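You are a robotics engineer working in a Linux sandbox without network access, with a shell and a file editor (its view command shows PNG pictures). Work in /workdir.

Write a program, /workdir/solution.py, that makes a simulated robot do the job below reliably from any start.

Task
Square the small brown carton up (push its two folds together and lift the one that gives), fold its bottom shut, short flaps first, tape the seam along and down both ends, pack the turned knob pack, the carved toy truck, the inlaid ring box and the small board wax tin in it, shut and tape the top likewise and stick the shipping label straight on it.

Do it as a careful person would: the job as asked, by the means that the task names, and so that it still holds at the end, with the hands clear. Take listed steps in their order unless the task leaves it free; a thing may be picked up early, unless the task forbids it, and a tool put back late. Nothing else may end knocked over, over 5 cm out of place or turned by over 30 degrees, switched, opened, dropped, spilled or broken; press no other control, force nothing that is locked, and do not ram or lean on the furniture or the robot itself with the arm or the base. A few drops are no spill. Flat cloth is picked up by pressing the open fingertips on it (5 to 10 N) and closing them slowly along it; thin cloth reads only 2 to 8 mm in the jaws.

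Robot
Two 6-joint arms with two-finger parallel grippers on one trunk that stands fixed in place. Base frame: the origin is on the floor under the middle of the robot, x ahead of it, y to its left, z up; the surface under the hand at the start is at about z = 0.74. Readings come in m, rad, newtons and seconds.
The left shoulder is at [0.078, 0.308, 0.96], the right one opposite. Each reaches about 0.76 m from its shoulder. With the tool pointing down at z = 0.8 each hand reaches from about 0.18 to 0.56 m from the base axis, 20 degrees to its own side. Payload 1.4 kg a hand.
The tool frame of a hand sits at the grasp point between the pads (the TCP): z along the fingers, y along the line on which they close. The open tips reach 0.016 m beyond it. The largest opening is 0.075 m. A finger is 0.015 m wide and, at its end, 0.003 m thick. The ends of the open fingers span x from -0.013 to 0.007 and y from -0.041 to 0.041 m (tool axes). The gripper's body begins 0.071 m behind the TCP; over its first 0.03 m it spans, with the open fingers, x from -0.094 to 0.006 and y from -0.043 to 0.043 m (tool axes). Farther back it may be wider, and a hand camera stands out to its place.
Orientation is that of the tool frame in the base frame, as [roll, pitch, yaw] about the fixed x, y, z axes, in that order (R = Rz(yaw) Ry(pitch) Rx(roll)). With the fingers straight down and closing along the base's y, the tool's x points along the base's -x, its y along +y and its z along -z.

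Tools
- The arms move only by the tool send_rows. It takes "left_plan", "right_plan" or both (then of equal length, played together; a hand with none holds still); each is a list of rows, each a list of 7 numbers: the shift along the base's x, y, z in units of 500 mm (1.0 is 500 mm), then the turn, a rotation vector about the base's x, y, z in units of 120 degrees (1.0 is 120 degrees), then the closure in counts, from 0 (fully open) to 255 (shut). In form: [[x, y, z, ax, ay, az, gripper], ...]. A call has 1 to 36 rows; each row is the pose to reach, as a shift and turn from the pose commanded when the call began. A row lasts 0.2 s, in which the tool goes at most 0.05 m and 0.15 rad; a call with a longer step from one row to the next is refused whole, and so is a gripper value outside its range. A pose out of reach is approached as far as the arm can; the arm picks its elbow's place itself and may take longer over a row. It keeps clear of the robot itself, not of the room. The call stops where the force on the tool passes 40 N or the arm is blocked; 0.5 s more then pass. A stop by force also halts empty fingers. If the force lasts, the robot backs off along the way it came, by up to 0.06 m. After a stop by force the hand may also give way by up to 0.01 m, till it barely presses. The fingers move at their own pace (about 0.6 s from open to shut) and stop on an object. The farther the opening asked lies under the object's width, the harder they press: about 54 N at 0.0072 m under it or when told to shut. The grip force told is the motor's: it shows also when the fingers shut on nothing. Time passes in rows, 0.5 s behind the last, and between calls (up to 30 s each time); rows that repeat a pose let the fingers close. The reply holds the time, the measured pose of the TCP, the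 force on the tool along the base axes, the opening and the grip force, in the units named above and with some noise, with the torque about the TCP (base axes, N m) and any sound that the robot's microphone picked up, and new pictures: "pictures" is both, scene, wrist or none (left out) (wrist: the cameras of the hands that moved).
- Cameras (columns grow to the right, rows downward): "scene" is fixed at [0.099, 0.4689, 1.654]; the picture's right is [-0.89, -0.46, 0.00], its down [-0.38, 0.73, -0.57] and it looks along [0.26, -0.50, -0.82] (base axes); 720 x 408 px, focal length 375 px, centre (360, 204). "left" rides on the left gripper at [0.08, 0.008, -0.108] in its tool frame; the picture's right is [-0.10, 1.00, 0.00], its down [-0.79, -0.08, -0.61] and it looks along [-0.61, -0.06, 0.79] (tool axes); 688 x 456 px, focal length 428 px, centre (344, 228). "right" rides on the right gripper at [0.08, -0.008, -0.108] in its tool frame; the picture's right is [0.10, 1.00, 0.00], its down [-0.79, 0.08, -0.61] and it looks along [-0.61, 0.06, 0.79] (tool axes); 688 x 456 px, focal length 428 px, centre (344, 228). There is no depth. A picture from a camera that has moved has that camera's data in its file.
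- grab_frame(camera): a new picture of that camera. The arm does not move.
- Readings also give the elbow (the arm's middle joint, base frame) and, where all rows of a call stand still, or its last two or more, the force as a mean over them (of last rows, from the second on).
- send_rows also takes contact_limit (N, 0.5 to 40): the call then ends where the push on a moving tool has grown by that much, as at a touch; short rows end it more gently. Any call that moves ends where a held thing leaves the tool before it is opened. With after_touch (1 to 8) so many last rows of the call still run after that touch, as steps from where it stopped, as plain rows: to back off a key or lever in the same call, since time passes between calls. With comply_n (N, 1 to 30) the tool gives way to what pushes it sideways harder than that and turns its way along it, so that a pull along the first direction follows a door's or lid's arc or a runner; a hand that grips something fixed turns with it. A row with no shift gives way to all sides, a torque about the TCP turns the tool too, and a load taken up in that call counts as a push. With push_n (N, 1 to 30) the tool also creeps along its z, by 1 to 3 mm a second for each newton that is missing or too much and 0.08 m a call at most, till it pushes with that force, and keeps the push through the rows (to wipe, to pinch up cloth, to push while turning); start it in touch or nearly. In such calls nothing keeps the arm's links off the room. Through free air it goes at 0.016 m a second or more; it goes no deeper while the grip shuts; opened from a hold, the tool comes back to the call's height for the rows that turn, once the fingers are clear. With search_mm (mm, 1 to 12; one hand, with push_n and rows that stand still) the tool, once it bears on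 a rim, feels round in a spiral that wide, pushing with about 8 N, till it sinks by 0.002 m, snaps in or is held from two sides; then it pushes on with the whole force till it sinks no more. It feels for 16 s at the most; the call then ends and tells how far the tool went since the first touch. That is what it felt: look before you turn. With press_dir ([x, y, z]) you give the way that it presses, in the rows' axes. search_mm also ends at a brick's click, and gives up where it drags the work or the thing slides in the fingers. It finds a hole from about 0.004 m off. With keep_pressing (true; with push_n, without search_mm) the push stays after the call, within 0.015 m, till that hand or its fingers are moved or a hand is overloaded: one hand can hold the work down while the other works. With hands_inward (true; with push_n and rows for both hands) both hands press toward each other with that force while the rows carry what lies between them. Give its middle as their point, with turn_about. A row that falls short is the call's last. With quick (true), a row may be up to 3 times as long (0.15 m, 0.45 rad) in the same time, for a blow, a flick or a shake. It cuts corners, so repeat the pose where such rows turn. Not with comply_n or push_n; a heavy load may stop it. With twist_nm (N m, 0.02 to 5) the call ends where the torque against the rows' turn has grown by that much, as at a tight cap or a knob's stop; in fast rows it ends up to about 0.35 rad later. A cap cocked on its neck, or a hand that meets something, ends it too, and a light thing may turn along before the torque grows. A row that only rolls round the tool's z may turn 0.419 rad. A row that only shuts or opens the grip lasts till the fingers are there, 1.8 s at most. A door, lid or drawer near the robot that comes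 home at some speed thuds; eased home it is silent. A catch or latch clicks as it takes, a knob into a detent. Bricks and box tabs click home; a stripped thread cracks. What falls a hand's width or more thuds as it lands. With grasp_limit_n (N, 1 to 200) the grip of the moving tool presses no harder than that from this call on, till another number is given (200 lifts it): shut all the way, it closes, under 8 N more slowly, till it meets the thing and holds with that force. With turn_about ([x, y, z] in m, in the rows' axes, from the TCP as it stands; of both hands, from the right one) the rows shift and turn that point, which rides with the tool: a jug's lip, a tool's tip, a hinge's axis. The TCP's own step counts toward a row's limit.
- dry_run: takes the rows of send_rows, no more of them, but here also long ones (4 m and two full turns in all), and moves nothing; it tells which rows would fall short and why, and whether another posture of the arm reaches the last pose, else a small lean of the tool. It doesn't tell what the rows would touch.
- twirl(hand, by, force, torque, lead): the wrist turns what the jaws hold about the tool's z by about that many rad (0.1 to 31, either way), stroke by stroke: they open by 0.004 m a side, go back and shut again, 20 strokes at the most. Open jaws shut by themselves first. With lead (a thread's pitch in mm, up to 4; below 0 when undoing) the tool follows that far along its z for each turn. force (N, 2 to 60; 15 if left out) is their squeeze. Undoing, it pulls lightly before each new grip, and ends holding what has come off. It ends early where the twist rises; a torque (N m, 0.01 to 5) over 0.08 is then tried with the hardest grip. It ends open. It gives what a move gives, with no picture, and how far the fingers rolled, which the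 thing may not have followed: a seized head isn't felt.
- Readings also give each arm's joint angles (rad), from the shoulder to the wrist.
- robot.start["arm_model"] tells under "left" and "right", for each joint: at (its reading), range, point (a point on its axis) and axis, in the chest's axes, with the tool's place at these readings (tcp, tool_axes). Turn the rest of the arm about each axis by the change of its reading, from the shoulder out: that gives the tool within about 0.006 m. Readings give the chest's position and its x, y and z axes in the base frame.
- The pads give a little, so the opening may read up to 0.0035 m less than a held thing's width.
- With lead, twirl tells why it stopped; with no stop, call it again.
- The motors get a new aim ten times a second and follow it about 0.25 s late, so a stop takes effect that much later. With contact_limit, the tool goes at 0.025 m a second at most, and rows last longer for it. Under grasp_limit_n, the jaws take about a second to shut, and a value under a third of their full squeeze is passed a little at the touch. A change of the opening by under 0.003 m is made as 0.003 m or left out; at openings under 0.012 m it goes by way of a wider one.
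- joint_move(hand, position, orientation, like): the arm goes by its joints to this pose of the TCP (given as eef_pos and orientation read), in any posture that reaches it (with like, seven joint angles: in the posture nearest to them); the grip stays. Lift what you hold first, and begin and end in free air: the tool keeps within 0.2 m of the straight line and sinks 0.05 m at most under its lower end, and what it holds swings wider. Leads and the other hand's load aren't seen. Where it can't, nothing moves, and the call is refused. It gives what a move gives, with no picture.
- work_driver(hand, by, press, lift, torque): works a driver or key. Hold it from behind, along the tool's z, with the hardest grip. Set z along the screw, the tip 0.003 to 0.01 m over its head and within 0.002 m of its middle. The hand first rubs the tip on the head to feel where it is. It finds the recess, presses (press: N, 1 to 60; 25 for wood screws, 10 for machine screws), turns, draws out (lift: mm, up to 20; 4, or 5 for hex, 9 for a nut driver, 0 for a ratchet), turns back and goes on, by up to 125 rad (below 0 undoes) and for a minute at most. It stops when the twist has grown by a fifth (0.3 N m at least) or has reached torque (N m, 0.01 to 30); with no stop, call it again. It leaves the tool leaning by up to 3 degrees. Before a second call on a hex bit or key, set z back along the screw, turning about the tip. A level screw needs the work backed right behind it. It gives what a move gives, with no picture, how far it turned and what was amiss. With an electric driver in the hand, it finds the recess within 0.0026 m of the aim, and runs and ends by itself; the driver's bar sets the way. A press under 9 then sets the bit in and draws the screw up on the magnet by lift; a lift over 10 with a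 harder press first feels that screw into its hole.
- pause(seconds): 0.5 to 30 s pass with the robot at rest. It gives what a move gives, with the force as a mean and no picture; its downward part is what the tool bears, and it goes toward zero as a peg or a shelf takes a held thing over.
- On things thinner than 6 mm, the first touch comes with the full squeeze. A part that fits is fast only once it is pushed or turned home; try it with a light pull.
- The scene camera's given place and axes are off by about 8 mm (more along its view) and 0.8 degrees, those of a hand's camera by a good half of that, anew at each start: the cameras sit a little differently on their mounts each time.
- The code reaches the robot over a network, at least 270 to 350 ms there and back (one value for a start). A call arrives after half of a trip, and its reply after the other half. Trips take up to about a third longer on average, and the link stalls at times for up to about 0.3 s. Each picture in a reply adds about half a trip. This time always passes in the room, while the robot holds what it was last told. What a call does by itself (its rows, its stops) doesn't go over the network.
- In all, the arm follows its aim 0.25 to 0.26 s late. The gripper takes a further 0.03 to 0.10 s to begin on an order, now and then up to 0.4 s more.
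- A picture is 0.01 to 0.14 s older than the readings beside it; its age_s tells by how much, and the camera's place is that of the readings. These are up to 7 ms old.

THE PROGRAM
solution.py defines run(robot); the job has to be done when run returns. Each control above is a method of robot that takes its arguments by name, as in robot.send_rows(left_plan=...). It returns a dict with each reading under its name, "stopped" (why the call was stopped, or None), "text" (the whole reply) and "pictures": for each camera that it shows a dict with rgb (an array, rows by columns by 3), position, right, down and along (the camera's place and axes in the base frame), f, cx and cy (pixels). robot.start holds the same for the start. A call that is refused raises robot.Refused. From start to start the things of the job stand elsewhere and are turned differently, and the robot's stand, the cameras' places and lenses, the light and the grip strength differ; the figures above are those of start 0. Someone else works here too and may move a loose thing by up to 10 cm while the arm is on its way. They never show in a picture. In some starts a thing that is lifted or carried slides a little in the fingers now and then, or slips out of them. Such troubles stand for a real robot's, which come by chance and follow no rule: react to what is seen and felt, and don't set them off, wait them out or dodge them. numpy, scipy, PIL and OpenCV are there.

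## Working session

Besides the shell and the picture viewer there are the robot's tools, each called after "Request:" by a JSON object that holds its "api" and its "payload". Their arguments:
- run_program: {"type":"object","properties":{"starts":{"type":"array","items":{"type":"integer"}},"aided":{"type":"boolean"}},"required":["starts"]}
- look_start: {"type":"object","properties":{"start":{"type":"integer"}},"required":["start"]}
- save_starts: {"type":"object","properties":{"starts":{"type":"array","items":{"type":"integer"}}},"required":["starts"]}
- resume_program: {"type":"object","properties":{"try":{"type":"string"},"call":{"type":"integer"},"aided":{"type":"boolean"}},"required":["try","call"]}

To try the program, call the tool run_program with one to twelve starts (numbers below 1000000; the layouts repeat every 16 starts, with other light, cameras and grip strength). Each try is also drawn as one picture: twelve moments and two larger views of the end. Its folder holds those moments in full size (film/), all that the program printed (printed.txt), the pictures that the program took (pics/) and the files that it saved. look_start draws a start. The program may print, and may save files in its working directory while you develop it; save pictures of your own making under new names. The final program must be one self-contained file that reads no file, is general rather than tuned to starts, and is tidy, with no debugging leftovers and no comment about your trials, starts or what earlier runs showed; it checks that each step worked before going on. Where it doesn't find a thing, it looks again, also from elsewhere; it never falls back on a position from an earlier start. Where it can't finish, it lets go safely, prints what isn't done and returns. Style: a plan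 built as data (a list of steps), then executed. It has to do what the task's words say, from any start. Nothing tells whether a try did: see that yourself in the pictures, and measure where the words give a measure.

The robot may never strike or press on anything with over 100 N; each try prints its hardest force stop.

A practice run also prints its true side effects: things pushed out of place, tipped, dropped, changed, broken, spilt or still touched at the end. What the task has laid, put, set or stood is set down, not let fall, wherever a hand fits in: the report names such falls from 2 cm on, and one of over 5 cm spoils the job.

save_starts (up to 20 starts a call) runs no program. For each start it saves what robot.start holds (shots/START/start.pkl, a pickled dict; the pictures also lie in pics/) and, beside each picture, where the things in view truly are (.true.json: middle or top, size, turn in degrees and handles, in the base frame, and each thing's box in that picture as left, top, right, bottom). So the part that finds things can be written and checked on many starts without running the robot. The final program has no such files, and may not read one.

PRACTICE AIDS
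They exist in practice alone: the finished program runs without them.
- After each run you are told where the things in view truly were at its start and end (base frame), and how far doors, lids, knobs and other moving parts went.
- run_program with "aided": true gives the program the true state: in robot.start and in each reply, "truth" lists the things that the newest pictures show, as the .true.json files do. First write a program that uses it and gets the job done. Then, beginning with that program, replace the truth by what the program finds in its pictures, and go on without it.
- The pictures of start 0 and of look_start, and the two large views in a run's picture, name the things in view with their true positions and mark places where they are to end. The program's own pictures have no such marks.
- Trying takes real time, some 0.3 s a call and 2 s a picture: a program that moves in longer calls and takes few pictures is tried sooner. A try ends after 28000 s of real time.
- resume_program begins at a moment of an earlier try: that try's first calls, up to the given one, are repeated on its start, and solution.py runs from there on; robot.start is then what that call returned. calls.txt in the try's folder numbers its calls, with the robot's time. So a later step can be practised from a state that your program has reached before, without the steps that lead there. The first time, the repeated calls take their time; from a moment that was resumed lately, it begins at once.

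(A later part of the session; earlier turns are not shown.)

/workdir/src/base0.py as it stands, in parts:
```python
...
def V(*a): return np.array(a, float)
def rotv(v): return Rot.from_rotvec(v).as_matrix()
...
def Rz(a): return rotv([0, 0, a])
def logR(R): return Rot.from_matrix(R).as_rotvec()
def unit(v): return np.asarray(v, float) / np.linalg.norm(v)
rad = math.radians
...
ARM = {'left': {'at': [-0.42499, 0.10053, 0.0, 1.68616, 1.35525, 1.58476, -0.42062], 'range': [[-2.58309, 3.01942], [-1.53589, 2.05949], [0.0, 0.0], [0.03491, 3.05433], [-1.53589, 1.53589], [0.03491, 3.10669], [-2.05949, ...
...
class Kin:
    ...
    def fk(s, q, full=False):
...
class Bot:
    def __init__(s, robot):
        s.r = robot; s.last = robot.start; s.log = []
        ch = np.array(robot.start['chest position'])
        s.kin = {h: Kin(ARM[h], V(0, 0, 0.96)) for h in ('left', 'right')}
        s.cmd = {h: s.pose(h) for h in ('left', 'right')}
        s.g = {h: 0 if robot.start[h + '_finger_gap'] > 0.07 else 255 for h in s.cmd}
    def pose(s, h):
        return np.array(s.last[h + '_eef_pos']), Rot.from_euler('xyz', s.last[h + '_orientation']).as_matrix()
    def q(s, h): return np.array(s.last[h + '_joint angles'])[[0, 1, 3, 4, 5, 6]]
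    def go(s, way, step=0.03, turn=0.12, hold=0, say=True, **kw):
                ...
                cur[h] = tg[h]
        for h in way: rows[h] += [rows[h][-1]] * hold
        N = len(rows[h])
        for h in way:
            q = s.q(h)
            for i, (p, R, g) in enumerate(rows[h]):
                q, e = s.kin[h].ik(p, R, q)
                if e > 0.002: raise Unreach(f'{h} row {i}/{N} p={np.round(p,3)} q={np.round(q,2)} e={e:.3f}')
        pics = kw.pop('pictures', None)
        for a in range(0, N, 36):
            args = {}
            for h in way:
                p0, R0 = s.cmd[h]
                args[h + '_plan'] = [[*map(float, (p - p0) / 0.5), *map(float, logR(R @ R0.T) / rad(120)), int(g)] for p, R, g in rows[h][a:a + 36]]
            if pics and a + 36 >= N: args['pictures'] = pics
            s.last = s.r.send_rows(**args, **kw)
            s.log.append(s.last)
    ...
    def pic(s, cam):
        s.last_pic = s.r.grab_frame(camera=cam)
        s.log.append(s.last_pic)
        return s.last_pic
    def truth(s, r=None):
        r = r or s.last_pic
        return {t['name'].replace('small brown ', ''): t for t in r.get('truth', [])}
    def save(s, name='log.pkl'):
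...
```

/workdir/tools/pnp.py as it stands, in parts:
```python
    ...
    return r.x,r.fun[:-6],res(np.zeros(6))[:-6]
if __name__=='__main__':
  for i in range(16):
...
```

View /workdir/pics/a.png

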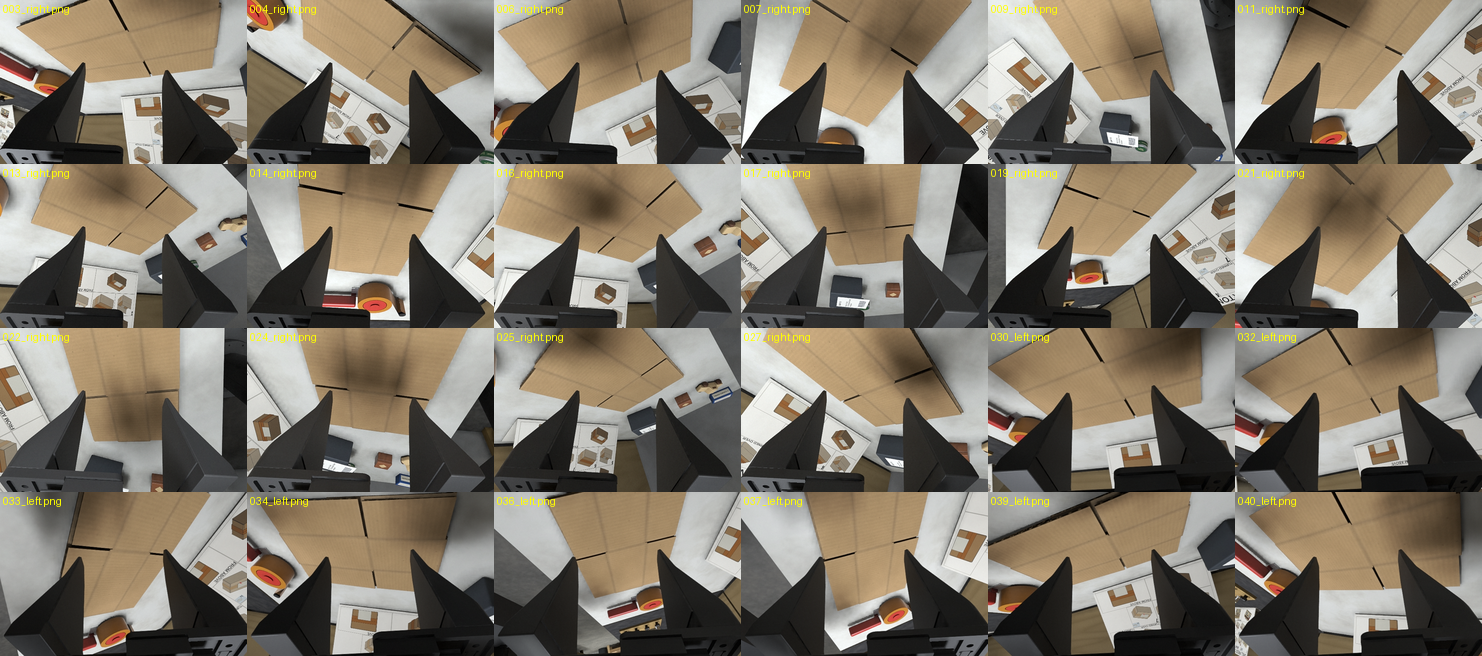

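```bash
cd /workdir; cat > tools/ba.py <<'EOF'
import sys, pickle, numpy as np, cv2
sys.path.insert(0,'src')
from base0 import *
from scipy.optimize import least_squares
from scipy.sparse import lil_matrix
run=sys.argv[1]
L=pickle.load(open(run+'/log.pkl','rb'))
P=[]
for r in L[1:]:
    for c,p in (r.get('pictures') or {}).items():
        p=dict(p); p['cam']=c; p['r']=r; p['R']=np.array([p['right'],p['down'],p['along']]).T
        u,_,vt=np.linalg.svd(p['R']); p['R']=u@vt
        P.append(p)
sift=cv2.SIFT_create(contrastThreshold=0.015)
masks={}
for c in('left','right'):
    st=np.array([p['rgb'].max(2) for p in P if p['cam']==c]); m=(np.percentile(st,90,axis=0)<95).astype('uint8')
    masks[c]=1-cv2.dilate(m,np.ones((15,15),'uint8'))
for p in P:
    g=cv2.cvtColor(p['rgb'],cv2.COLOR_RGB2GRAY)
    k,d=sift.detectAndCompute(g,masks.get(p['cam'])); p['uv']=np.array([a.pt for a in k])+0.25; p['d']=d
    p['ray']=np.c_[(p['uv']-[p['cx'],p['cy']])/p['f'],np.ones(len(k))]
bf=cv2.BFMatcher(); par={}
def find(a):
    while par.setdefault(a,a)!=a: a=par[a]
    return a
for i in range(len(P)):
    for j in range(i):
        m=[a for a,b in bf.knnMatch(P[i]['d'],P[j]['d'],k=2) if a.distance<0.72*b.distance]
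        if len(m)<12: continue
        A=P[i]['ray'][[a.queryIdx for a in m]];B=P[j]['ray'][[a.trainIdx for a in m]]
        E,inl=cv2.findEssentialMat(A[:,:2],B[:,:2],np.eye(3),cv2.RANSAC,0.999,1.0/428)
        a=A@P[i]['R'].T;b=B@P[j]['R'].T
        for k,(mm,ok) in enumerate(zip(m,inl.ravel())):
            n=np.cross(a[k],b[k]); 
            if ok and inl.sum()>=10 and abs((P[i]['position']-P[j]['position'])@n)/(np.linalg.norm(n)+0.1)<0.04: par[find((i,mm.queryIdx))]=find((j,mm.trainIdx))
tr={}
for a in list(par): tr.setdefault(find(a),[]).append(a)
X=[];O=[]
for t in tr.values():
    if len(t)<3 or len({a for a,b in t})<len(t): continue
    A=np.zeros((3,3));b=np.zeros(3)
    for i,k in t:
        d=unit(P[i]['R']@P[i]['ray'][k]);M=np.eye(3)-np.outer(d,d);A+=M;b+=M@P[i]['position']
    if np.linalg.eigvalsh(A)[0]<0.03: continue
    x=np.linalg.solve(A,b)
    if not(0.68<x[2]<1.05 and 0.15<x[0]<0.9): continue
    for i,k in t:O.append((i,len(X),*P[i]['ray'][k][:2]))
    X.append(x)
O=np.array(O);X=np.array(X);ci=O[:,0].astype(int);pi=O[:,1].astype(int);n=len(P)
print(len(X),'pts',np.bincount(ci,minlength=n))
R0=np.array([p['R'] for p in P]);T0=np.array([p['position'] for p in P])
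def res(x):
    c=x[:6*n].reshape(n,6);Y=x[6*n:].reshape(-1,3)
    R=Rot.from_rotvec(c[:,3:]).as_matrix()@R0
    v=np.einsum('nji,nj->ni',R[ci],Y[pi]-(T0+c[:,:3])[ci])
    return np.r_[((v[:,:2]/v[:,2:]-O[:,2:])*428).ravel(),(c/[.03,.03,.03,.3,.3,.3]).ravel()]
x=np.r_[np.zeros(6*n),X.ravel()]
def jac(x):
    from scipy.sparse import coo_matrix
    r0=res(x);I=[];J=[];D=[];m=len(O)
    for k in range(9):
        y=x.copy()
        if k<6:y[k:6*n:6]+=1e-6;col=ci*6+k
        else:y[6*n+k-6::3]+=1e-6;col=6*n+pi*3+k-6
        d=(res(y)-r0)/1e-6
        I+=list(range(2*m));J+=list(np.repeat(col,2));D+=list(d[:2*m])
        if k<6:I+=list(2*m+np.arange(n)*6+k);J+=list(np.arange(n)*6+k);D+=list(d[2*m+k::6])
    return coo_matrix((D,(I,J))).tocsr(),r0
from scipy.sparse import diags,identity
from scipy.sparse.linalg import spsolve
for it in range(40):
    J,r=jac(x);s=max(0.7,20*0.8**it);w=1/(1+(r/s)**2);w[2*len(O):]=1
    H=J.T@diags(w)@J;x-=spsolve((H+identity(len(x))*1e2).tocsc(),J.T@(w*r))
r=res(x);print('med',np.median(np.abs(r[:2*len(O)])))
c=x[:6*n].reshape(n,6);Y=x[6*n:].reshape(-1,3)
print('z hist',np.histogram(Y[:,2],np.arange(0.72,0.78,0.004))[0])
out=[]
for i,p in enumerate(P):
    good=int((np.abs(r[:2*len(O)].reshape(-1,2))[ci==i].max(1)<1.5).sum())
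    if p['cam']=='scene' or good<15: continue
    h=p['cam'];dR=rotv(c[i,3:]);tcp=V(*p['r'][h+'_eef_pos']);t2=p['position']+c[i,:3]+dR@(tcp-p['position'])
    q=np.array(p['r'][h+'_joint angles'])[[0,1,3,4,5,6]]
    K=Kin(L[0]['arm_model'][h],V(0,0,.96));dq=np.linalg.solve(K.jac(q),np.r_[t2-tcp,c[i,3:]])
    Rt=Rot.from_euler('xyz',p['r'][h+'_orientation']).as_matrix()
    print(h[0],good,'dT',np.round((t2-tcp)*1000),'dR',np.round(np.degrees(c[i,3:]),1),'dq',np.round(np.degrees(dq),1),'q',np.round(q,1))
    out.append((h,q,p['position'],p['R'],p['position']+c[i,:3],dR@p['R'],good,tcp,Rt))
pickle.dump((out,Y),open(run+'/ba.pkl','wb'))
EOF
python3 tools/ba.py runs/005_start9;  python3 tools/ba.py runs/005_start15
```

```text
170 pts [22 23 39 15 12 19 65 19 15 18 23 70 36 19 14 22 22 20 30 56 33 23 35 43
 22]
med 0.16108161617513544
z hist [ 1  0  1  7  5  9 12 10 13  4  2  3  1  2  4]
r 20 dT [ -3. -15.  -0.] dR [-3.6  2.3  6.9] dq [-0.8 -0.6  1.1 -0.   1.  -8.6] q [0.7 0.3 1.8 1.  2.  1.3]
r 35 dT [  3. -16.   9.] dR [-4.2  2.6  6.3] dq [-1.5 -1.  -0.2  1.4  0.5 -9.1] q [0.8 0.  2.1 0.9 2.1 0.5]
r 61 dT [ -3. -10.   1.] dR [-4.2  1.6  6.5] dq [-1.5  0.7 -2.3  3.5 -0.1 -8.8] q [ 0.4 -0.1  2.3  0.5  1.7  1.6]
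r 18 dT [-71.   5. -15.] dR [-3.1 -6.6  0.1] dq [  1.7 -23.7  36.2 -19.4   2.9   1.6] q [-0.   0.4  1.4  1.3  1.4 -1.2]
r 56 dT [-6. -9.  1.] dR [-3.6  2.2  6.8] dq [-0.7 -0.2 -0.6  1.8  0.1 -8.2] q [0.7 0.1 1.8 1.  2.  2. ]
r 26 dT [16. 28. 23.] dR [-5.9  5.2  2.6] dq [  7.3   6.3 -15.6  13.8   6.4   3.8] q [0.  0.2 1.9 0.9 1.3 1.1]
r 15 dT [16. 14. 14.] dR [-6.   3.5  5.2] dq [  3.4   8.3 -12.9   9.5   4.4  -1.9] q [ 0.4  0.4  1.4  1.3  1.8 -0.8]
l 17 dT [  9.   6. -11.] dR [2.2 5.3 2.3] dq [ -2.1   7.6 -12.2   9.6  -2.6   1.2] q [0.9 0.9 0.8 1.  1.6 0.5]
l 26 dT [ 10.   7. -10.] dR [2.3 5.2 2.1] dq [ -2.4  12.6 -22.3  14.6  -3.    0.6] q [1.  1.  0.5 1.3 1.7 0.5]
l 54 dT [ 10.   3. -11.] dR [3.1 4.9 2.4] dq [ -2.1   6.6 -10.7   9.5  -2.8   1.4] q [ 1.1  0.8  1.2  0.8  2.  -0.1]
l 30 dT [  7.   4. -13.] dR [2.1 5.1 1.6] dq [-1.9  4.8 -5.6  5.5 -2.6  0.9] q [0.9 0.6 1.3 0.8 1.5 0.8]
l 17 dT [ -5.   5. -14.] dR [1.1 5.8 2.2] dq [-1.   3.3 -3.4  4.8 -2.2  2.4] q [ 0.7  0.5  1.4  0.8  1.4 -0.9]
l 25 dT [  3.   4. -12.] dR [2.6 5.2 2.1] dq [-1.4  5.  -6.7  7.1 -2.2  1.8] q [ 1.   0.5  1.4  0.8  1.7 -0.7]
l 34 dT [14.  6. -5.] dR [3.4 4.9 2.1] dq [ -2.8   6.2 -11.3  10.3  -3.5   0.5] q [1.2 0.8 1.1 0.9 2.1 0.8]
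62 pts [ 4 16 13  0  8  4 19  5  9  6  3  3  1  5  9  9 13 13 19 22 20 29  6 16
 13]
med 0.17595462096532577
z hist [0 0 0 0 0 0 0 0 0 0 0 0 0 0 0]
l 15 dT [ -7. -19.  13.] dR [-3.5 -4.  -5.8] dq [ 2.5 -2.7  2.1 -5.   0.5 -3.6] q [1.  0.7 1.2 1.  1.7 0.5]
l 15 dT [28. 19. 27.] dR [-4.7 -1.5 -0.3] dq [ -3.9 -13.   18.8 -12.4  -0.9  -4.5] q [1.2 0.9 0.7 1.4 2.  1.4]
l 18 dT [  8. -24.  -1.] dR [-5.8 -5.9 -5.9] dq [  1.   -0.6   3.  -10.5  -0.9  -4.9] q [0.9 0.4 1.6 0.7 1.5 0.9]
l 16 dT [-33. -65.  -3.] dR [-4.3 -3.3 -8. ] dq [ 9.4  1.5  0.3 -7.1  0.8  1.1] q [ 1.   0.2  1.7  0.7  1.7 -0.7]
```

```bash
cd /workdir; cat > src/vis0.py <<'EOF'
CL, CW, CH, CT = 0.22, 0.15, 0.101, 0.0035
FL_LONG, FL_SHORT, SLOT = 0.0765, 0.075, 0.003
def carton_boxes(skew, flaps):
    """Boxes (centre, axes, half) in the front wall's frame (origin on its outer face). flaps: bottom F,R,B,L then top F,R,B,L."""
    c, s = math.cos(skew), math.sin(skew)
    P = [V(-CL / 2, 0, CT), V(CL / 2, 0, CT)]
    P += [P[1] + CW * V(c, 0, s), P[0] + CW * V(c, 0, s)]
    out = []; Y = V(0, 1, 0)
    for i in range(4):
        a, b = P[i], P[(i + 1) % 4]; w = np.linalg.norm(b - a); u = (b - a) / w
        n = np.cross(u, Y); long = i % 2 == 0
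        hh = CH / 2 if long else CH / 2 - CT
        out.append(((a + b) / 2 - n * CT / 2, np.c_[u, Y, n], V(w / 2, hh, CT / 2)))
        for k, sg in enumerate((-1, 1)):
            f = flaps[4 * k + i]; ln = FL_LONG if long else FL_SHORT
            d = sg * Y * math.cos(f) + n * math.sin(f); m = n * math.cos(f) - sg * Y * math.sin(f)
            out.append(((a + b) / 2 + sg * hh * Y + d * ln / 2 - m * CT / 2, np.c_[u, d, m], V(w / 2 - SLOT, ln / 2, CT / 2)))
    return out
def placed(boxes, R, t): return [(R @ c + t, R @ A, h) for c, A, h in boxes]
SIGNS = np.array([[a, b, c] for a in (-1, 1) for b in (-1, 1) for c in (-1, 1)], float)
EDGES = [(i, j) for i in range(8) for j in range(i) if bin(i ^ j).count('1') == 1]
def corners(boxes): return np.array([c + (SIGNS * h) @ A.T for c, A, h in boxes])
class View:
    def __init__(s, pic):
        s.rgb = pic['rgb']; s.f = pic['f']; s.c = V(pic['cx'] - 0.5, pic['cy'] - 0.5)
        u, _, vt = np.linalg.svd(np.array([pic['right'], pic['down'], pic['along']]).T)
        s.R = u @ vt; s.p = V(*pic['position'])
    def px(s, X):
        v = (np.asarray(X) - s.p) @ s.R
        return v[..., :2] / np.maximum(v[..., 2:], 0.01) * s.f + s.c
    def ray(s, uv):
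        uv = (np.asarray(uv, float) - s.c) / s.f
        return np.concatenate([uv, np.ones_like(uv[..., :1])], -1) @ s.R.T
    def on_z(s, uv, z):
        d = s.ray(uv)
        return s.p + d * ((z - s.p[2]) / d[..., 2:])
def ray_hits(o, D, boxes):
    """Least t at which each ray o + t D meets a box (inf: none)."""
    best = np.full(len(D), np.inf)
    for c, A, h in boxes:
        oo = (o - c) @ A; dd = D @ A; dd[np.abs(dd) < 1e-9] = 1e-9
        a = (-h - oo) / dd; b = (h - oo) / dd
        t0 = np.minimum(a, b).max(1); t1 = np.maximum(a, b).min(1)
        best = np.where((t0 < t1) & (t0 > 0), np.minimum(best, t0), best)
    return best
def outline(view, boxes, gap=0.008):
    """Samples on the outline: (box, corner i, corner j, share), outward normals."""
    C = corners(boxes); S = []
    for b in range(len(boxes)):
        for i, j in EDGES:
            n = int(np.linalg.norm(C[b, i] - C[b, j]) / gap)
            S += [(b, i, j, (k + 0.5) / n) for k in range(n)]
    S = np.array(S); ix = S[:, :3].astype(int)
    A, B = C[ix[:, 0], ix[:, 1]], C[ix[:, 0], ix[:, 2]]
    X = A + (B - A) * S[:, 3:]; uv = view.px(X); d = view.px(X + (B - A) * 0.01) - uv
    d /= np.linalg.norm(d, axis=1)[:, None] + 1e-9; n = d[:, ::-1] * [1, -1]
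    hit = lambda k: np.isfinite(ray_hits(view.p, view.ray(uv + n * k), boxes))
    a, b, a2, b2 = hit(0.15), hit(-0.15), hit(4), hit(-4)
    ok = (a != b) & (a2 == a) & (b2 == b) & (((X - view.p) @ view.R[:, 2]) > 0.03)
    n[a] *= -1
    return S[ok], n[ok]
def at(boxes, S):
    C = corners(boxes); ix = S[:, :3].astype(int)
    return C[ix[:, 0], ix[:, 1]] * (1 - S[:, 3:]) + C[ix[:, 0], ix[:, 2]] * S[:, 3:]
def seek(field, uv, n, reach, w=3):
    """Offset along n of the step from 1 to 0 in field (nan: unknown)."""
    k = np.arange(-reach - w, reach + w + 1)
    g = (uv[:, None] + n[:, None] * k[None, :, None]).astype('float32')
    prof = cv2.remap(field, g[..., 0], g[..., 1], cv2.INTER_LINEAR, borderMode=cv2.BORDER_CONSTANT, borderValue=np.nan)
    m = 2 * reach + 1
    sc = sum(prof[:, w - j:w - j + m] - prof[:, w + j:w + j + m] for j in range(1, w + 1)) / w
    sc = np.nan_to_num(sc, nan=-1)
    i = np.argmax(sc - 0.3 * np.abs(k[w:-w]) / reach, 1).clip(1, m - 2); r = np.arange(len(uv))
    a, b, c = sc[r, i - 1], sc[r, i], sc[r, i + 1]
    return i - reach + np.clip(0.5 * (c - a) / np.maximum(2 * b - a - c, 1e-3), -1, 1), (b > 0.5) & (np.minimum(a, c) > 0)
EOF
cat > tools/cal1.py <<'EOF'
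import sys, pickle
exec(open('src/base0.py').read()); exec(open('src/vis0.py').read())
from scipy.optimize import least_squares
run=sys.argv[1]
L=pickle.load(open(run+'/log.pkl','rb'))
T={t['name'].replace('small brown ',''):t for r in L for t in r.get('truth',[])}
a=V(*T['carton left wall']['centre']);b=V(*T['carton back wall']['centre']);yaw=math.atan2(*(b-a)[1::-1])
R=Rz(yaw);t=a-R@V(-0.035,0,0);t[2]=0.74
B=placed(carton_boxes(rad(2),[0]*8),R,t)
P=[]
for r in L[1:]:
    for c,p in (r.get('pictures') or {}).items():
        v=View(p);v.cam=c;v.r=r;P.append(v)
masks={}
for c in('left','right'):
    st=np.array([p.rgb.max(2) for p in P if p.cam==c]); m=(np.percentile(st,70,axis=0)<80).astype('uint8')
    masks[c]=cv2.dilate(m,np.ones((7,7),'uint8'))>0
out=[];ims=[]
for v in P:
    f=v.rgb.astype('float32')+1;gray=f[(f.min(2)>120)&(f.max(2)/f.min(2)<1.25)].mean(0);f/=gray
    f=cv2.GaussianBlur(f,(0,0),0.7)
    c=(f[...,0]-f[...,2])/f.sum(2);h=(f[...,0]-f[...,1])/(f[...,0]-f[...,2]+1e-6)
    F=np.clip(c/0.2,0,1);F[c>0.32]=np.nan
    if v.cam in masks:F[masks[v.cam]]=np.nan
    v.F=F;v.R0=v.R.copy();v.p0=v.p.copy()
def setv(v,x): v.R=rotv(x[3:])@v.R0;v.p=v.p0+x[:3]
def setq(v,x):
    h=v.cam;K=Kin(L[0]['arm_model'][h],V(0,0,.96));q=np.array(v.r[h+'_joint angles'])[[0,1,3,4,5,6]]
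    p0,R0=K.fk(q);p1,R1=K.fk(q+x[:6]);D=R1@R0.T
    v.R=D@v.R0@rotv(x[9:12]);v.p=p1+D@(v.p0-p0)+v.R@x[6:9]
def fit(Vs,setf,x,sig,reaches):
    x0=x.copy()
    for reach in reaches:
        D=[]
        for v in Vs:
            setf(v,x);S,n=outline(v,B);X=at(B,S);uv=v.px(X);d,ok=seek(v.F,uv,n,reach)
            D.append((X[ok],n[ok],(uv+n*d[:,None])[ok]))
        def res(y):
            o=[]
            for v,(X,n,u) in zip(Vs,D): setf(v,y);o.append(((v.px(X)-u)*n).sum(1))
            return np.concatenate(o+[(y-x0)/sig])
        r=least_squares(res,x,loss='cauchy',f_scale=max(1,reach/6),max_nfev=8,x_scale=sig);x=r.x
    for v in Vs:setf(v,x)
    return x,r.fun[:-len(x)],r
for h in('right','left'):
    Vs=[v for v in P if v.cam==h]
    x,f,_=fit(Vs,setq,np.zeros(12),np.r_[[0.05]*6,[0.003]*3,[0.005]*3],[60,60,40,25,15,8,5])
    print(h,'dq',np.round(np.degrees(x[:6]),2),'mount',np.round(x[6:9]*1000,1),np.round(np.degrees(x[9:]),2),'med',np.median(np.abs(f)))
    for v in Vs:
        setq(v,x);R0,p0=v.R0,v.p0;v.R0=v.R.copy();v.p0=v.p.copy()
        y,f,r=fit([v],setv,np.zeros(6),np.r_[[0.01]*3,[0.03]*3],[15,8,5,4])
        sd=np.sqrt(np.diag(np.linalg.inv(r.jac.T@r.jac)))
        q=np.array(v.r[h+'_joint angles'])[[0,1,3,4,5,6]]
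        print('  ',len(f),'%.2f'%np.median(np.abs(f)),np.round(y[:3]*1000),np.round(np.degrees(y[3:]),1),'sd %.1f'%np.degrees(sd[3:].max()),np.round(q,1))
        out.append((h,q,p0,R0,v.p,v.R,r.jac.T@r.jac,v.r))
        im=v.rgb.copy();S,n=outline(v,B,0.003)
        for u in v.px(at(B,S)):cv2.circle(im,tuple(np.round(u).astype(int)),1,(255,0,255),-1)
        ims.append(im)
v=P[0];y,f,r=fit([v],setv,np.zeros(6),np.r_[[0.008]*3,[0.014]*3],[15,8,5,4]);print('scene',np.round(y[:3]*1000),np.round(np.degrees(y[3:]),1),np.median(np.abs(f)))
cv2.imwrite('pics/a.png',np.vstack([np.hstack(ims[k:k+2]) for k in(0,4,18)])[...,::-1])
pickle.dump(out,open(run+'/cal.pkl','wb'))
EOF
python3 tools/cal1.py runs/005_start15;  python3 tools/cal1.py runs/005_start9
```

```text
right dq [-0.32  0.36 -1.2   3.05  0.37  0.26] mount [1.2 4.9 8.5] [ 0.26 -0.32 -0.13] med 0.9006239713973546
   95 0.12 [ 1.  2. -3.] [-0.5 -0.2 -0. ] sd 0.1 [0.9 0.3 1.8 1.1 2.  1.5]
   92 0.12 [ 0.  3. -4.] [-0.6 -0.3 -0.5] sd 0.2 [0.9 0.1 2.  1.  2.1 0.7]
   89 0.13 [1. 5. 1.] [-0.6  0.2 -0. ] sd 0.2 [0.2 0.1 1.9 1.  1.4 0.8]
   77 0.06 [9. 6. 2.] [-0.6  0.1 -0.3] sd 0.4 [0.3 0.6 1.2 1.4 1.4 1.5]
   93 0.13 [-0. -1. -0.] [-0.1  0.1 -0.2] sd 0.4 [ 0.4 -0.1  1.8  1.2  1.7 -0.5]
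   75 0.12 [ 1.  1. -2.] [-0.4  0.3  0.1] sd 0.3 [ 0.6 -0.1  2.3  0.6  1.8  1.8]
   103 0.22 [1. 4. 2.] [-0.3  0.4 -0.2] sd 0.2 [-0.1 -0.1  1.9  1.2  1.2 -0.5]
   95 0.21 [1. 1. 3.] [-0.3  0.6 -0.4] sd 0.2 [-0.   0.2  1.9  1.   1.2 -0.5]
   74 0.07 [ 3. -4.  2.] [ 0.2  0.4 -0.5] sd 0.3 [ 0.1  0.2  1.6  1.3  1.4 -1.1]
   78 0.23 [4. 5. 1.] [-0.7  0.5 -0.4] sd 0.3 [0.2 0.1 2.  0.8 1.3 1.3]
   85 0.13 [ 6. -1.  1.] [-0.   0.4 -0.2] sd 0.2 [-0.2  0.6  1.4  1.4  1.  -1.5]
   72 0.08 [ 3. -3.  3.] [ 0.2 -0.  -0.2] sd 0.4 [ 0.5  0.3  1.5  1.3  1.8 -0.6]
   60 0.07 [ 3. -2.  2.] [-0.1  0.6 -0.1] sd 0.2 [ 0.2  0.2  1.8  0.9  1.4 -1.2]
   109 0.16 [3. 1. 1.] [0.1 0.5 0.1] sd 0.2 [-0.4  0.1  2.   1.1  1.  -1. ]
   92 0.11 [-2. -0. -1.] [-0.2  0.3 -0.3] sd 0.1 [ 0.5 -0.2  2.4  0.6  1.7 -0.2]
   70 0.13 [ 2.  3. -2.] [-0.4 -0.2 -0. ] sd 0.2 [0.7 0.3 1.7 1.1 1.9 1.1]
left dq [-0.85 -0.6   1.12  0.04 -0.6  -1.97] mount [-1.9 -6.7  9.2] [-0.26  0.02  1.27] med 0.4918576133354372
   89 0.12 [-1. -4.  0.] [ 0.3 -0.   0.6] sd 0.2 [1.1 0.8 1.1 1.  1.8 0.1]
   96 0.14 [-3. -4. -1.] [ 0.3 -0.3  0.2] sd 0.2 [1.  0.7 1.2 1.  1.7 0.5]
   78 0.11 [-2. -6.  2.] [0.6 0.1 0.6] sd 0.2 [ 1.2  0.6  1.5  0.7  2.  -0. ]
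   102 0.10 [-5.  1. -5.] [-0.2 -0.9  0.1] sd 0.1 [1.2 0.9 0.7 1.4 2.  1.4]
   86 0.15 [-2. -0. -1.] [ 0.  -0.4  0.1] sd 0.2 [0.9 0.4 1.6 0.7 1.5 0.9]
   86 0.09 [ 1. -2.  6.] [0.7 0.4 0.2] sd 0.2 [ 0.7  0.3  1.7  0.7  1.4 -1. ]
   80 0.11 [-0. -4.  5.] [0.6 0.3 0.3] sd 0.2 [ 1.   0.2  1.7  0.7  1.7 -0.7]
   96 0.20 [-2. -5.  1.] [ 0.4 -0.2  0.2] sd 0.2 [1.  0.9 0.6 1.4 1.6 0.2]
scene [-22.  -1.   8.] [-0.3 -0.1  0.1] 0.10377909964444096
right dq [ 0.48 -1.35  1.37 -0.92  0.66 -3.43] mount [-1.1 -5.  -0.6] [-0.44 -0.05 -0.03] med 0.6761791371208009
   105 0.14 [ 1.  2. -1.] [-0.3  0.  -0.2] sd 0.1 [0.7 0.3 1.8 1.  2.  1.3]
   100 0.13 [-1.  9. -0.] [-0.9 -0.1 -0.8] sd 0.2 [0.8 0.  2.1 0.9 2.1 0.5]
   92 0.18 [ 0.  1. -0.] [-0.1  0.   0.1] sd 0.2 [0.  0.2 1.7 1.1 1.3 0.6]
   85 0.07 [ 3. -1. -1.] [ 0.3 -0.  -0.4] sd 0.3 [0.2 0.7 1.1 1.5 1.4 1.4]
   93 0.10 [0. 2. 4.] [-0.3  0.2 -0. ] sd 0.4 [ 0.2 -0.   1.8  1.2  1.6 -0.7]
   88 0.15 [-1. -1.  1.] [0.  0.  0.1] sd 0.3 [ 0.4 -0.1  2.3  0.5  1.7  1.6]
   99 0.19 [-1.  4.  3.] [-0.4  0.2 -0.3] sd 0.2 [-0.2  0.1  1.8  1.2  1.2 -0.6]
   74 0.11 [ 1.  0. -1.] [ 0.1 -0.  -0.3] sd 0.3 [0.3 0.6 1.4 1.2 1.7 1.9]
   108 0.13 [2. 1. 1.] [-0.2  0.3  0.1] sd 0.1 [-0.1  0.4  1.7  1.1  1.2 -0.6]
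   77 0.06 [ 0. -3.  1.] [ 0.   0.3 -0.5] sd 0.3 [-0.   0.4  1.4  1.3  1.4 -1.2]
   94 0.10 [-4. -2. -0.] [-0.  -0.4  0.4] sd 0.2 [0.7 0.1 1.8 1.  2.  2. ]
   89 0.15 [-0.  0. -0.] [ 0.   0.1 -0. ] sd 0.2 [0.  0.2 1.9 0.9 1.3 1.1]
   74 0.08 [1. 0. 1.] [-0.2  0.3 -0.5] sd 0.3 [ 0.4  0.4  1.4  1.3  1.8 -0.8]
   68 0.11 [1. 3. 2.] [-0.5  0.2 -0.1] sd 0.2 [ 0.   0.3  1.7  1.   1.4 -1.3]
   106 0.15 [ 1. -1.  2.] [-0.1  0.1  0.1] sd 0.2 [-0.5  0.3  1.8  1.2  1.  -1. ]
   87 0.11 [-1.  4.  4.] [-0.5  0.3 -0.4] sd 0.1 [ 0.3 -0.2  2.3  0.5  1.7 -0.4]
left dq [-1.55  0.12  1.03  2.88 -0.75 -1.78] mount [-0.5  0.9  9.2] [0.36 0.02 1.33] med 0.6668265290964601
   97 0.16 [ 1. -0.  2.] [0.1 0.  0.1] sd 0.1 [0.9 0.9 0.8 1.  1.6 0.5]
   101 0.16 [-2. -1.  1.] [ 0.2 -0.2  0.2] sd 0.2 [1.  1.  0.5 1.3 1.7 0.5]
   73 0.21 [ 3.  3. -0.] [-0.2  0.3 -0.6] sd 0.2 [ 1.1  0.8  1.2  0.8  2.  -0.1]
   116 0.21 [-0. -0.  0.] [ 0.2 -0.  -0.3] sd 0.2 [0.9 0.6 1.3 0.8 1.5 0.8]
   95 0.11 [ 7. -3.  6.] [ 0.7  1.1 -0.3] sd 0.2 [ 0.7  0.5  1.4  0.8  1.4 -0.9]
   110 0.10 [6. 2. 3.] [ 0.1  0.9 -0.3] sd 0.3 [ 1.   0.5  1.4  0.8  1.7 -0.7]
   99 0.19 [-0.  1. -2.] [-0.2 -0.2 -0.2] sd 0.2 [1.2 0.8 1.1 0.9 2.1 0.8]
   89 0.18 [ 1. -2.  3.] [0.5 0.3 0.1] sd 0.2 [0.8 0.9 1.  0.9 1.3 0.4]
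scene [-29.  -1.   1.] [ 0.1 -2.4  0.4] 0.13611934378831028
```

View /workdir/pics/a.png

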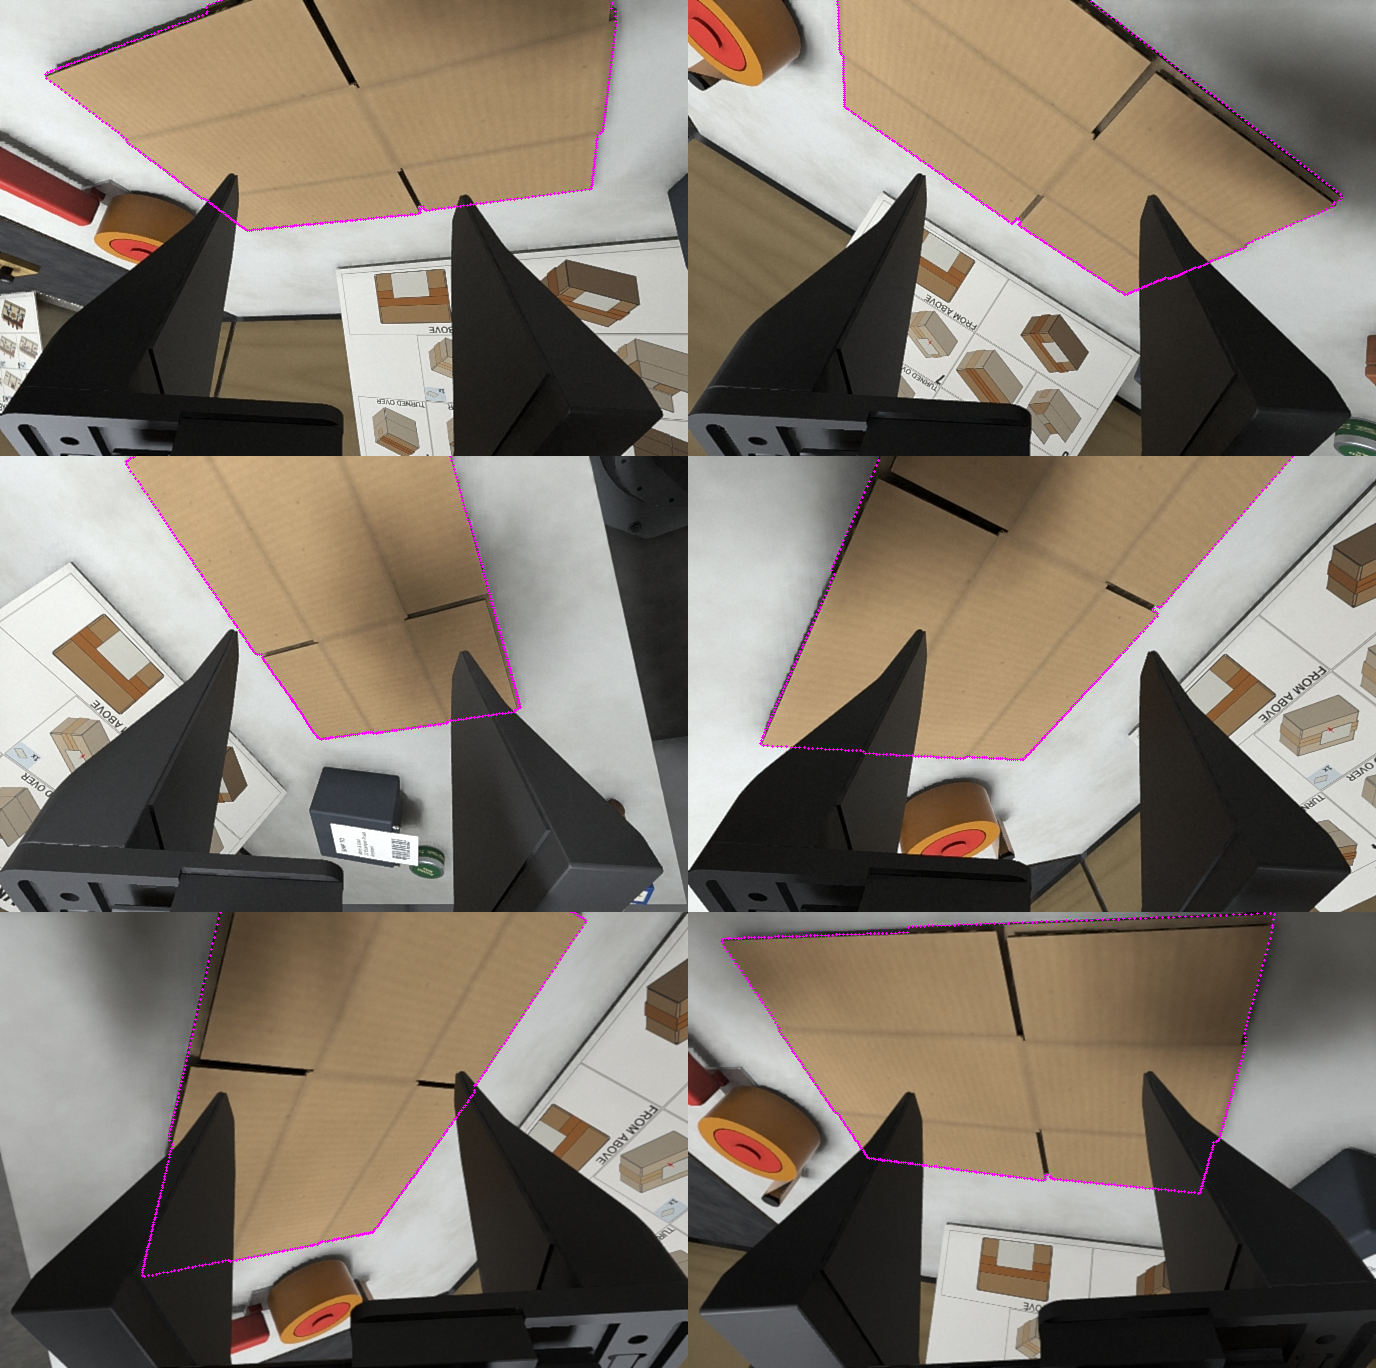

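```bash
cd /workdir; cat > tools/cal2.py <<'EOF'
src=open('tools/cal1.py').read().split("for h in('right','left'):\n    Vs")[0]
exec(src)
out=pickle.load(open(run+'/cal.pkl','rb'))
Vs=[v for v in P if v.cam=='right']+[v for v in P if v.cam=='left']
for v,o in zip(Vs,out): v.R=v.R0=o[5];v.p=v.p0=o[4]
n=len(Vs);x=np.zeros(6*n+6)
def model(y):
    global FL_LONG,FL_SHORT,SLOT
    FL_LONG,FL_SHORT,SLOT=0.0765+y[0],0.075+y[1],0.003+y[2]
    return placed(carton_boxes(rad(2),[0]*8),R,t)
for it in range(3):
    B=model(x[-6:]);D=[]
    for i,v in enumerate(Vs):
        setv(v,x[6*i:6*i+6]);S,nn=outline(v,B);uv=v.px(at(B,S));d,ok=seek(v.F,uv,nn,4);D.append((S[ok],nn[ok],(uv+nn*d[:,None])[ok]))
    def res(y):
        B=model(y[-6:]);o=[]
        for i,(v,(S,nn,u)) in enumerate(zip(Vs,D)):
            setv(v,y[6*i:6*i+6]);w=(v.px(at(B,S))-v.c)/v.f;w=w*(1+y[-2]*(w**2).sum(1,keepdims=True))*(1+y[-1])*v.f+v.c
            o.append(((w-u)*nn).sum(1)+y[-3]*100)
        return np.concatenate(o+[y[:-6]/0.03])
    r=least_squares(res,x,loss='cauchy',f_scale=0.5,max_nfev=6,x_scale=0.01);x=r.x
    print(FL_LONG,FL_SHORT,SLOT,'bias',x[-3]*100,'k1',x[-2],'f',x[-1],np.median(np.abs(r.fun[:-6*n])))
EOF
python3 tools/cal2.py runs/005_start15;  python3 tools/cal2.py runs/005_start9; python3 -c "
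import pickle
for i in range(16):
    d=pickle.load(open(f'shots/{i}/start.pkl','rb'))['pictures']; print(i,[(c,d[c]['f'],d[c]['rgb'].shape[:2]) for c in d])"
```

```text
0.07602166668130703 0.075233744882587 0.0033438906037178014 bias 0.15521302325617106 k1 -0.0010130653751290243 f -0.0006342323912391897 0.09443540689217653
0.07559559543566591 0.07511060280867536 0.003514519743526752 bias 0.34103534376426436 k1 8.765064059568924e-05 f -0.006370266247455698 0.08631555091453841
0.07556584655472101 0.07513949415908011 0.0035252160710809418 bias 0.3951941778604219 k1 -0.0010903145769232065 f -0.007033114905745568 0.08650720044384141
0.07583453091652007 0.07521939540651854 0.003375546597489239 bias -0.23483715531826074 k1 0.0005675027549918617 f -0.004212486057647162 0.08882448500322657
0.07579893831663113 0.07541283279874131 0.0033636950333779726 bias -0.18104717342283455 k1 0.0009675540033683915 f -0.00518152679401542 0.09094566276675733
0.07579692719840678 0.07544369553267273 0.003369225975048422 bias -0.2249845097341394 k1 0.0005113522057833482 f -0.005081453372343406 0.08825930763903472
0 [('scene', 374.8, (408, 720)), ('right', 428.3, (456, 688)), ('left', 428.3, (456, 688))]
1 [('scene', 424.7, (408, 720)), ('right', 428.3, (456, 688)), ('left', 428.3, (456, 688))]
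2 [('scene', 443.8, (408, 720)), ('right', 428.3, (456, 688)), ('left', 428.3, (456, 688))]
3 [('scene', 518.1, (408, 720)), ('right', 428.3, (456, 688)), ('left', 428.3, (456, 688))]
4 [('scene', 460.8, (408, 720)), ('right', 428.3, (456, 688)), ('left', 428.3, (456, 688))]
5 [('scene', 551.1, (408, 720)), ('right', 428.3, (456, 688)), ('left', 428.3, (456, 688))]
6 [('scene', 471.7, (408, 720)), ('right', 428.3, (456, 688)), ('left', 428.3, (456, 688))]
7 [('scene', 549.9, (408, 720)), ('right', 428.3, (456, 688)), ('left', 428.3, (456, 688))]
8 [('scene', 560.5, (408, 720)), ('right', 428.3, (456, 688)), ('left', 428.3, (456, 688))]
9 [('scene', 507.3, (408, 720)), ('right', 428.3, (456, 688)), ('left', 428.3, (456, 688))]
10 [('scene', 560.5, (408, 720)), ('right', 428.3, (456, 688)), ('left', 428.3, (456, 688))]
11 [('scene', 442.8, (408, 720)), ('right', 428.3, (456, 688)), ('left', 428.3, (456, 688))]
12 [('scene', 560.5, (408, 720)), ('right', 428.3, (456, 688)), ('left', 428.3, (456, 688))]
13 [('scene', 525.0, (408, 720)), ('right', 428.3, (456, 688)), ('left', 428.3, (456, 688))]
14 [('scene', 537.9, (408, 720)), ('right', 428.3, (456, 688)), ('left', 428.3, (456, 688))]
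15 [('scene', 519.4, (408, 720)), ('right', 428.3, (456, 688)), ('left', 428.3, (456, 688))]
```

```bash
cd /workdir; sed -i 's/^FL_LONG, FL_SHORT, SLOT = .*/FL_LONG, FL_SHORT, SLOT = 0.0755, 0.0755, 0.0035/' src/vis0.py; cat > tools/top.py <<'EOF'
exec(open('src/base0.py').read()); exec(open('src/vis0.py').read())
def top(v,z,x0=0.1,x1=0.9,y0=-0.75,y1=0.5,res=0.003):
    X,Y=np.meshgrid(np.arange(x1,x0,-res),np.arange(y1,y0,-res),indexing='ij')
    uv=v.px(np.stack([X,Y,0*X+z],-1)).astype('float32')
    return cv2.remap(v.rgb,uv[...,0],uv[...,1],cv2.INTER_CUBIC)
if __name__=='__main__':
    ims=[]
    for i in range(16):
        d=pickle.load(open(f'shots/{i}/start.pkl','rb'));im=top(View(d['pictures']['scene']),0.74)
        for x in(0.2,0.3,0.4,0.5,0.6,0.7):
            for y in np.arange(-0.7,0.5,0.1): cv2.circle(im,(int((0.5-y)/0.003),int((0.9-x)/0.003)),2 if abs(y)<0.01 else 1,(0,0,255),-1)
        cv2.putText(im,str(i),(5,20),0,0.7,(255,255,0),2);ims.append(im)
    cv2.imwrite('pics/a.png',np.vstack([np.hstack(ims[k:k+4]) for k in(0,4,8,12)])[...,::-1])
EOF
python3 tools/top.py; python3 - <<'EOF'
exec(open('/workdir/src/base0.py').read())
L=pickle.load(open('/workdir/runs/005_start9/log.pkl','rb'))
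for h in('left','right'):
    K=Kin(ARM[h],V(0,0,.96));E=[]
    for r in L:
        if h+'_eef_pos' in r:
            p,R=K.fk(np.array(r[h+'_joint angles'])[[0,1,3,4,5,6]]);E.append(np.r_[(p-r[h+'_eef_pos'])*1000,np.degrees(logR(R@Rot.from_euler('xyz',r[h+'_orientation']).as_matrix().T))])
    print(np.mean(E,0).round(2),np.std(E,0).round(2))
    p,R,P,A=K.fk(V(0,0,math.pi/2,math.pi/2,math.pi/2,0),True);print(p.round(4),R.round(3),P.round(4),A.round(3))
EOF
```

```text
[ 0.16 -0.06  0.1   0.01 -0.04 -0.02] [0.23 0.19 0.18 0.05 0.05 0.06]
[0.281  0.3    1.0437] [[-1.  0.  0.]
 [ 0.  1. -0.]
 [-0. -0. -1.]] [[0.06   0.3    0.9191]
 [0.08   0.3    0.96  ]
 [0.08   0.2999 1.224 ]
 [0.325  0.3    1.284 ]
 [0.3645 0.3    1.21  ]
 [0.3251 0.3    1.1747]] [[ 0.  0. -1.]
 [ 0.  1.  0.]
 [ 0.  1.  0.]
 [ 0.  1.  0.]
 [ 1. -0.  0.]
 [-0.  0.  1.]]
[-0.04  0.07 -0.09  0.03  0.    0.03] [0.21 0.2  0.21 0.06 0.07 0.05]
[ 0.281  -0.3     1.0437] [[-1. -0.  0.]
 [-0.  1.  0.]
 [-0.  0. -1.]] [[ 0.06   -0.3     0.9191]
 [ 0.08   -0.3     0.96  ]
 [ 0.08   -0.3     1.224 ]
 [ 0.325  -0.3     1.284 ]
 [ 0.3645 -0.3     1.21  ]
 [ 0.325  -0.3     1.1746]] [[ 0.  0.  1.]
 [-0.  1.  0.]
 [-0.  1. -0.]
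 [-0.  1. -0.]
 [-1. -0. -0.]
 [ 0.  0. -1.]]
```

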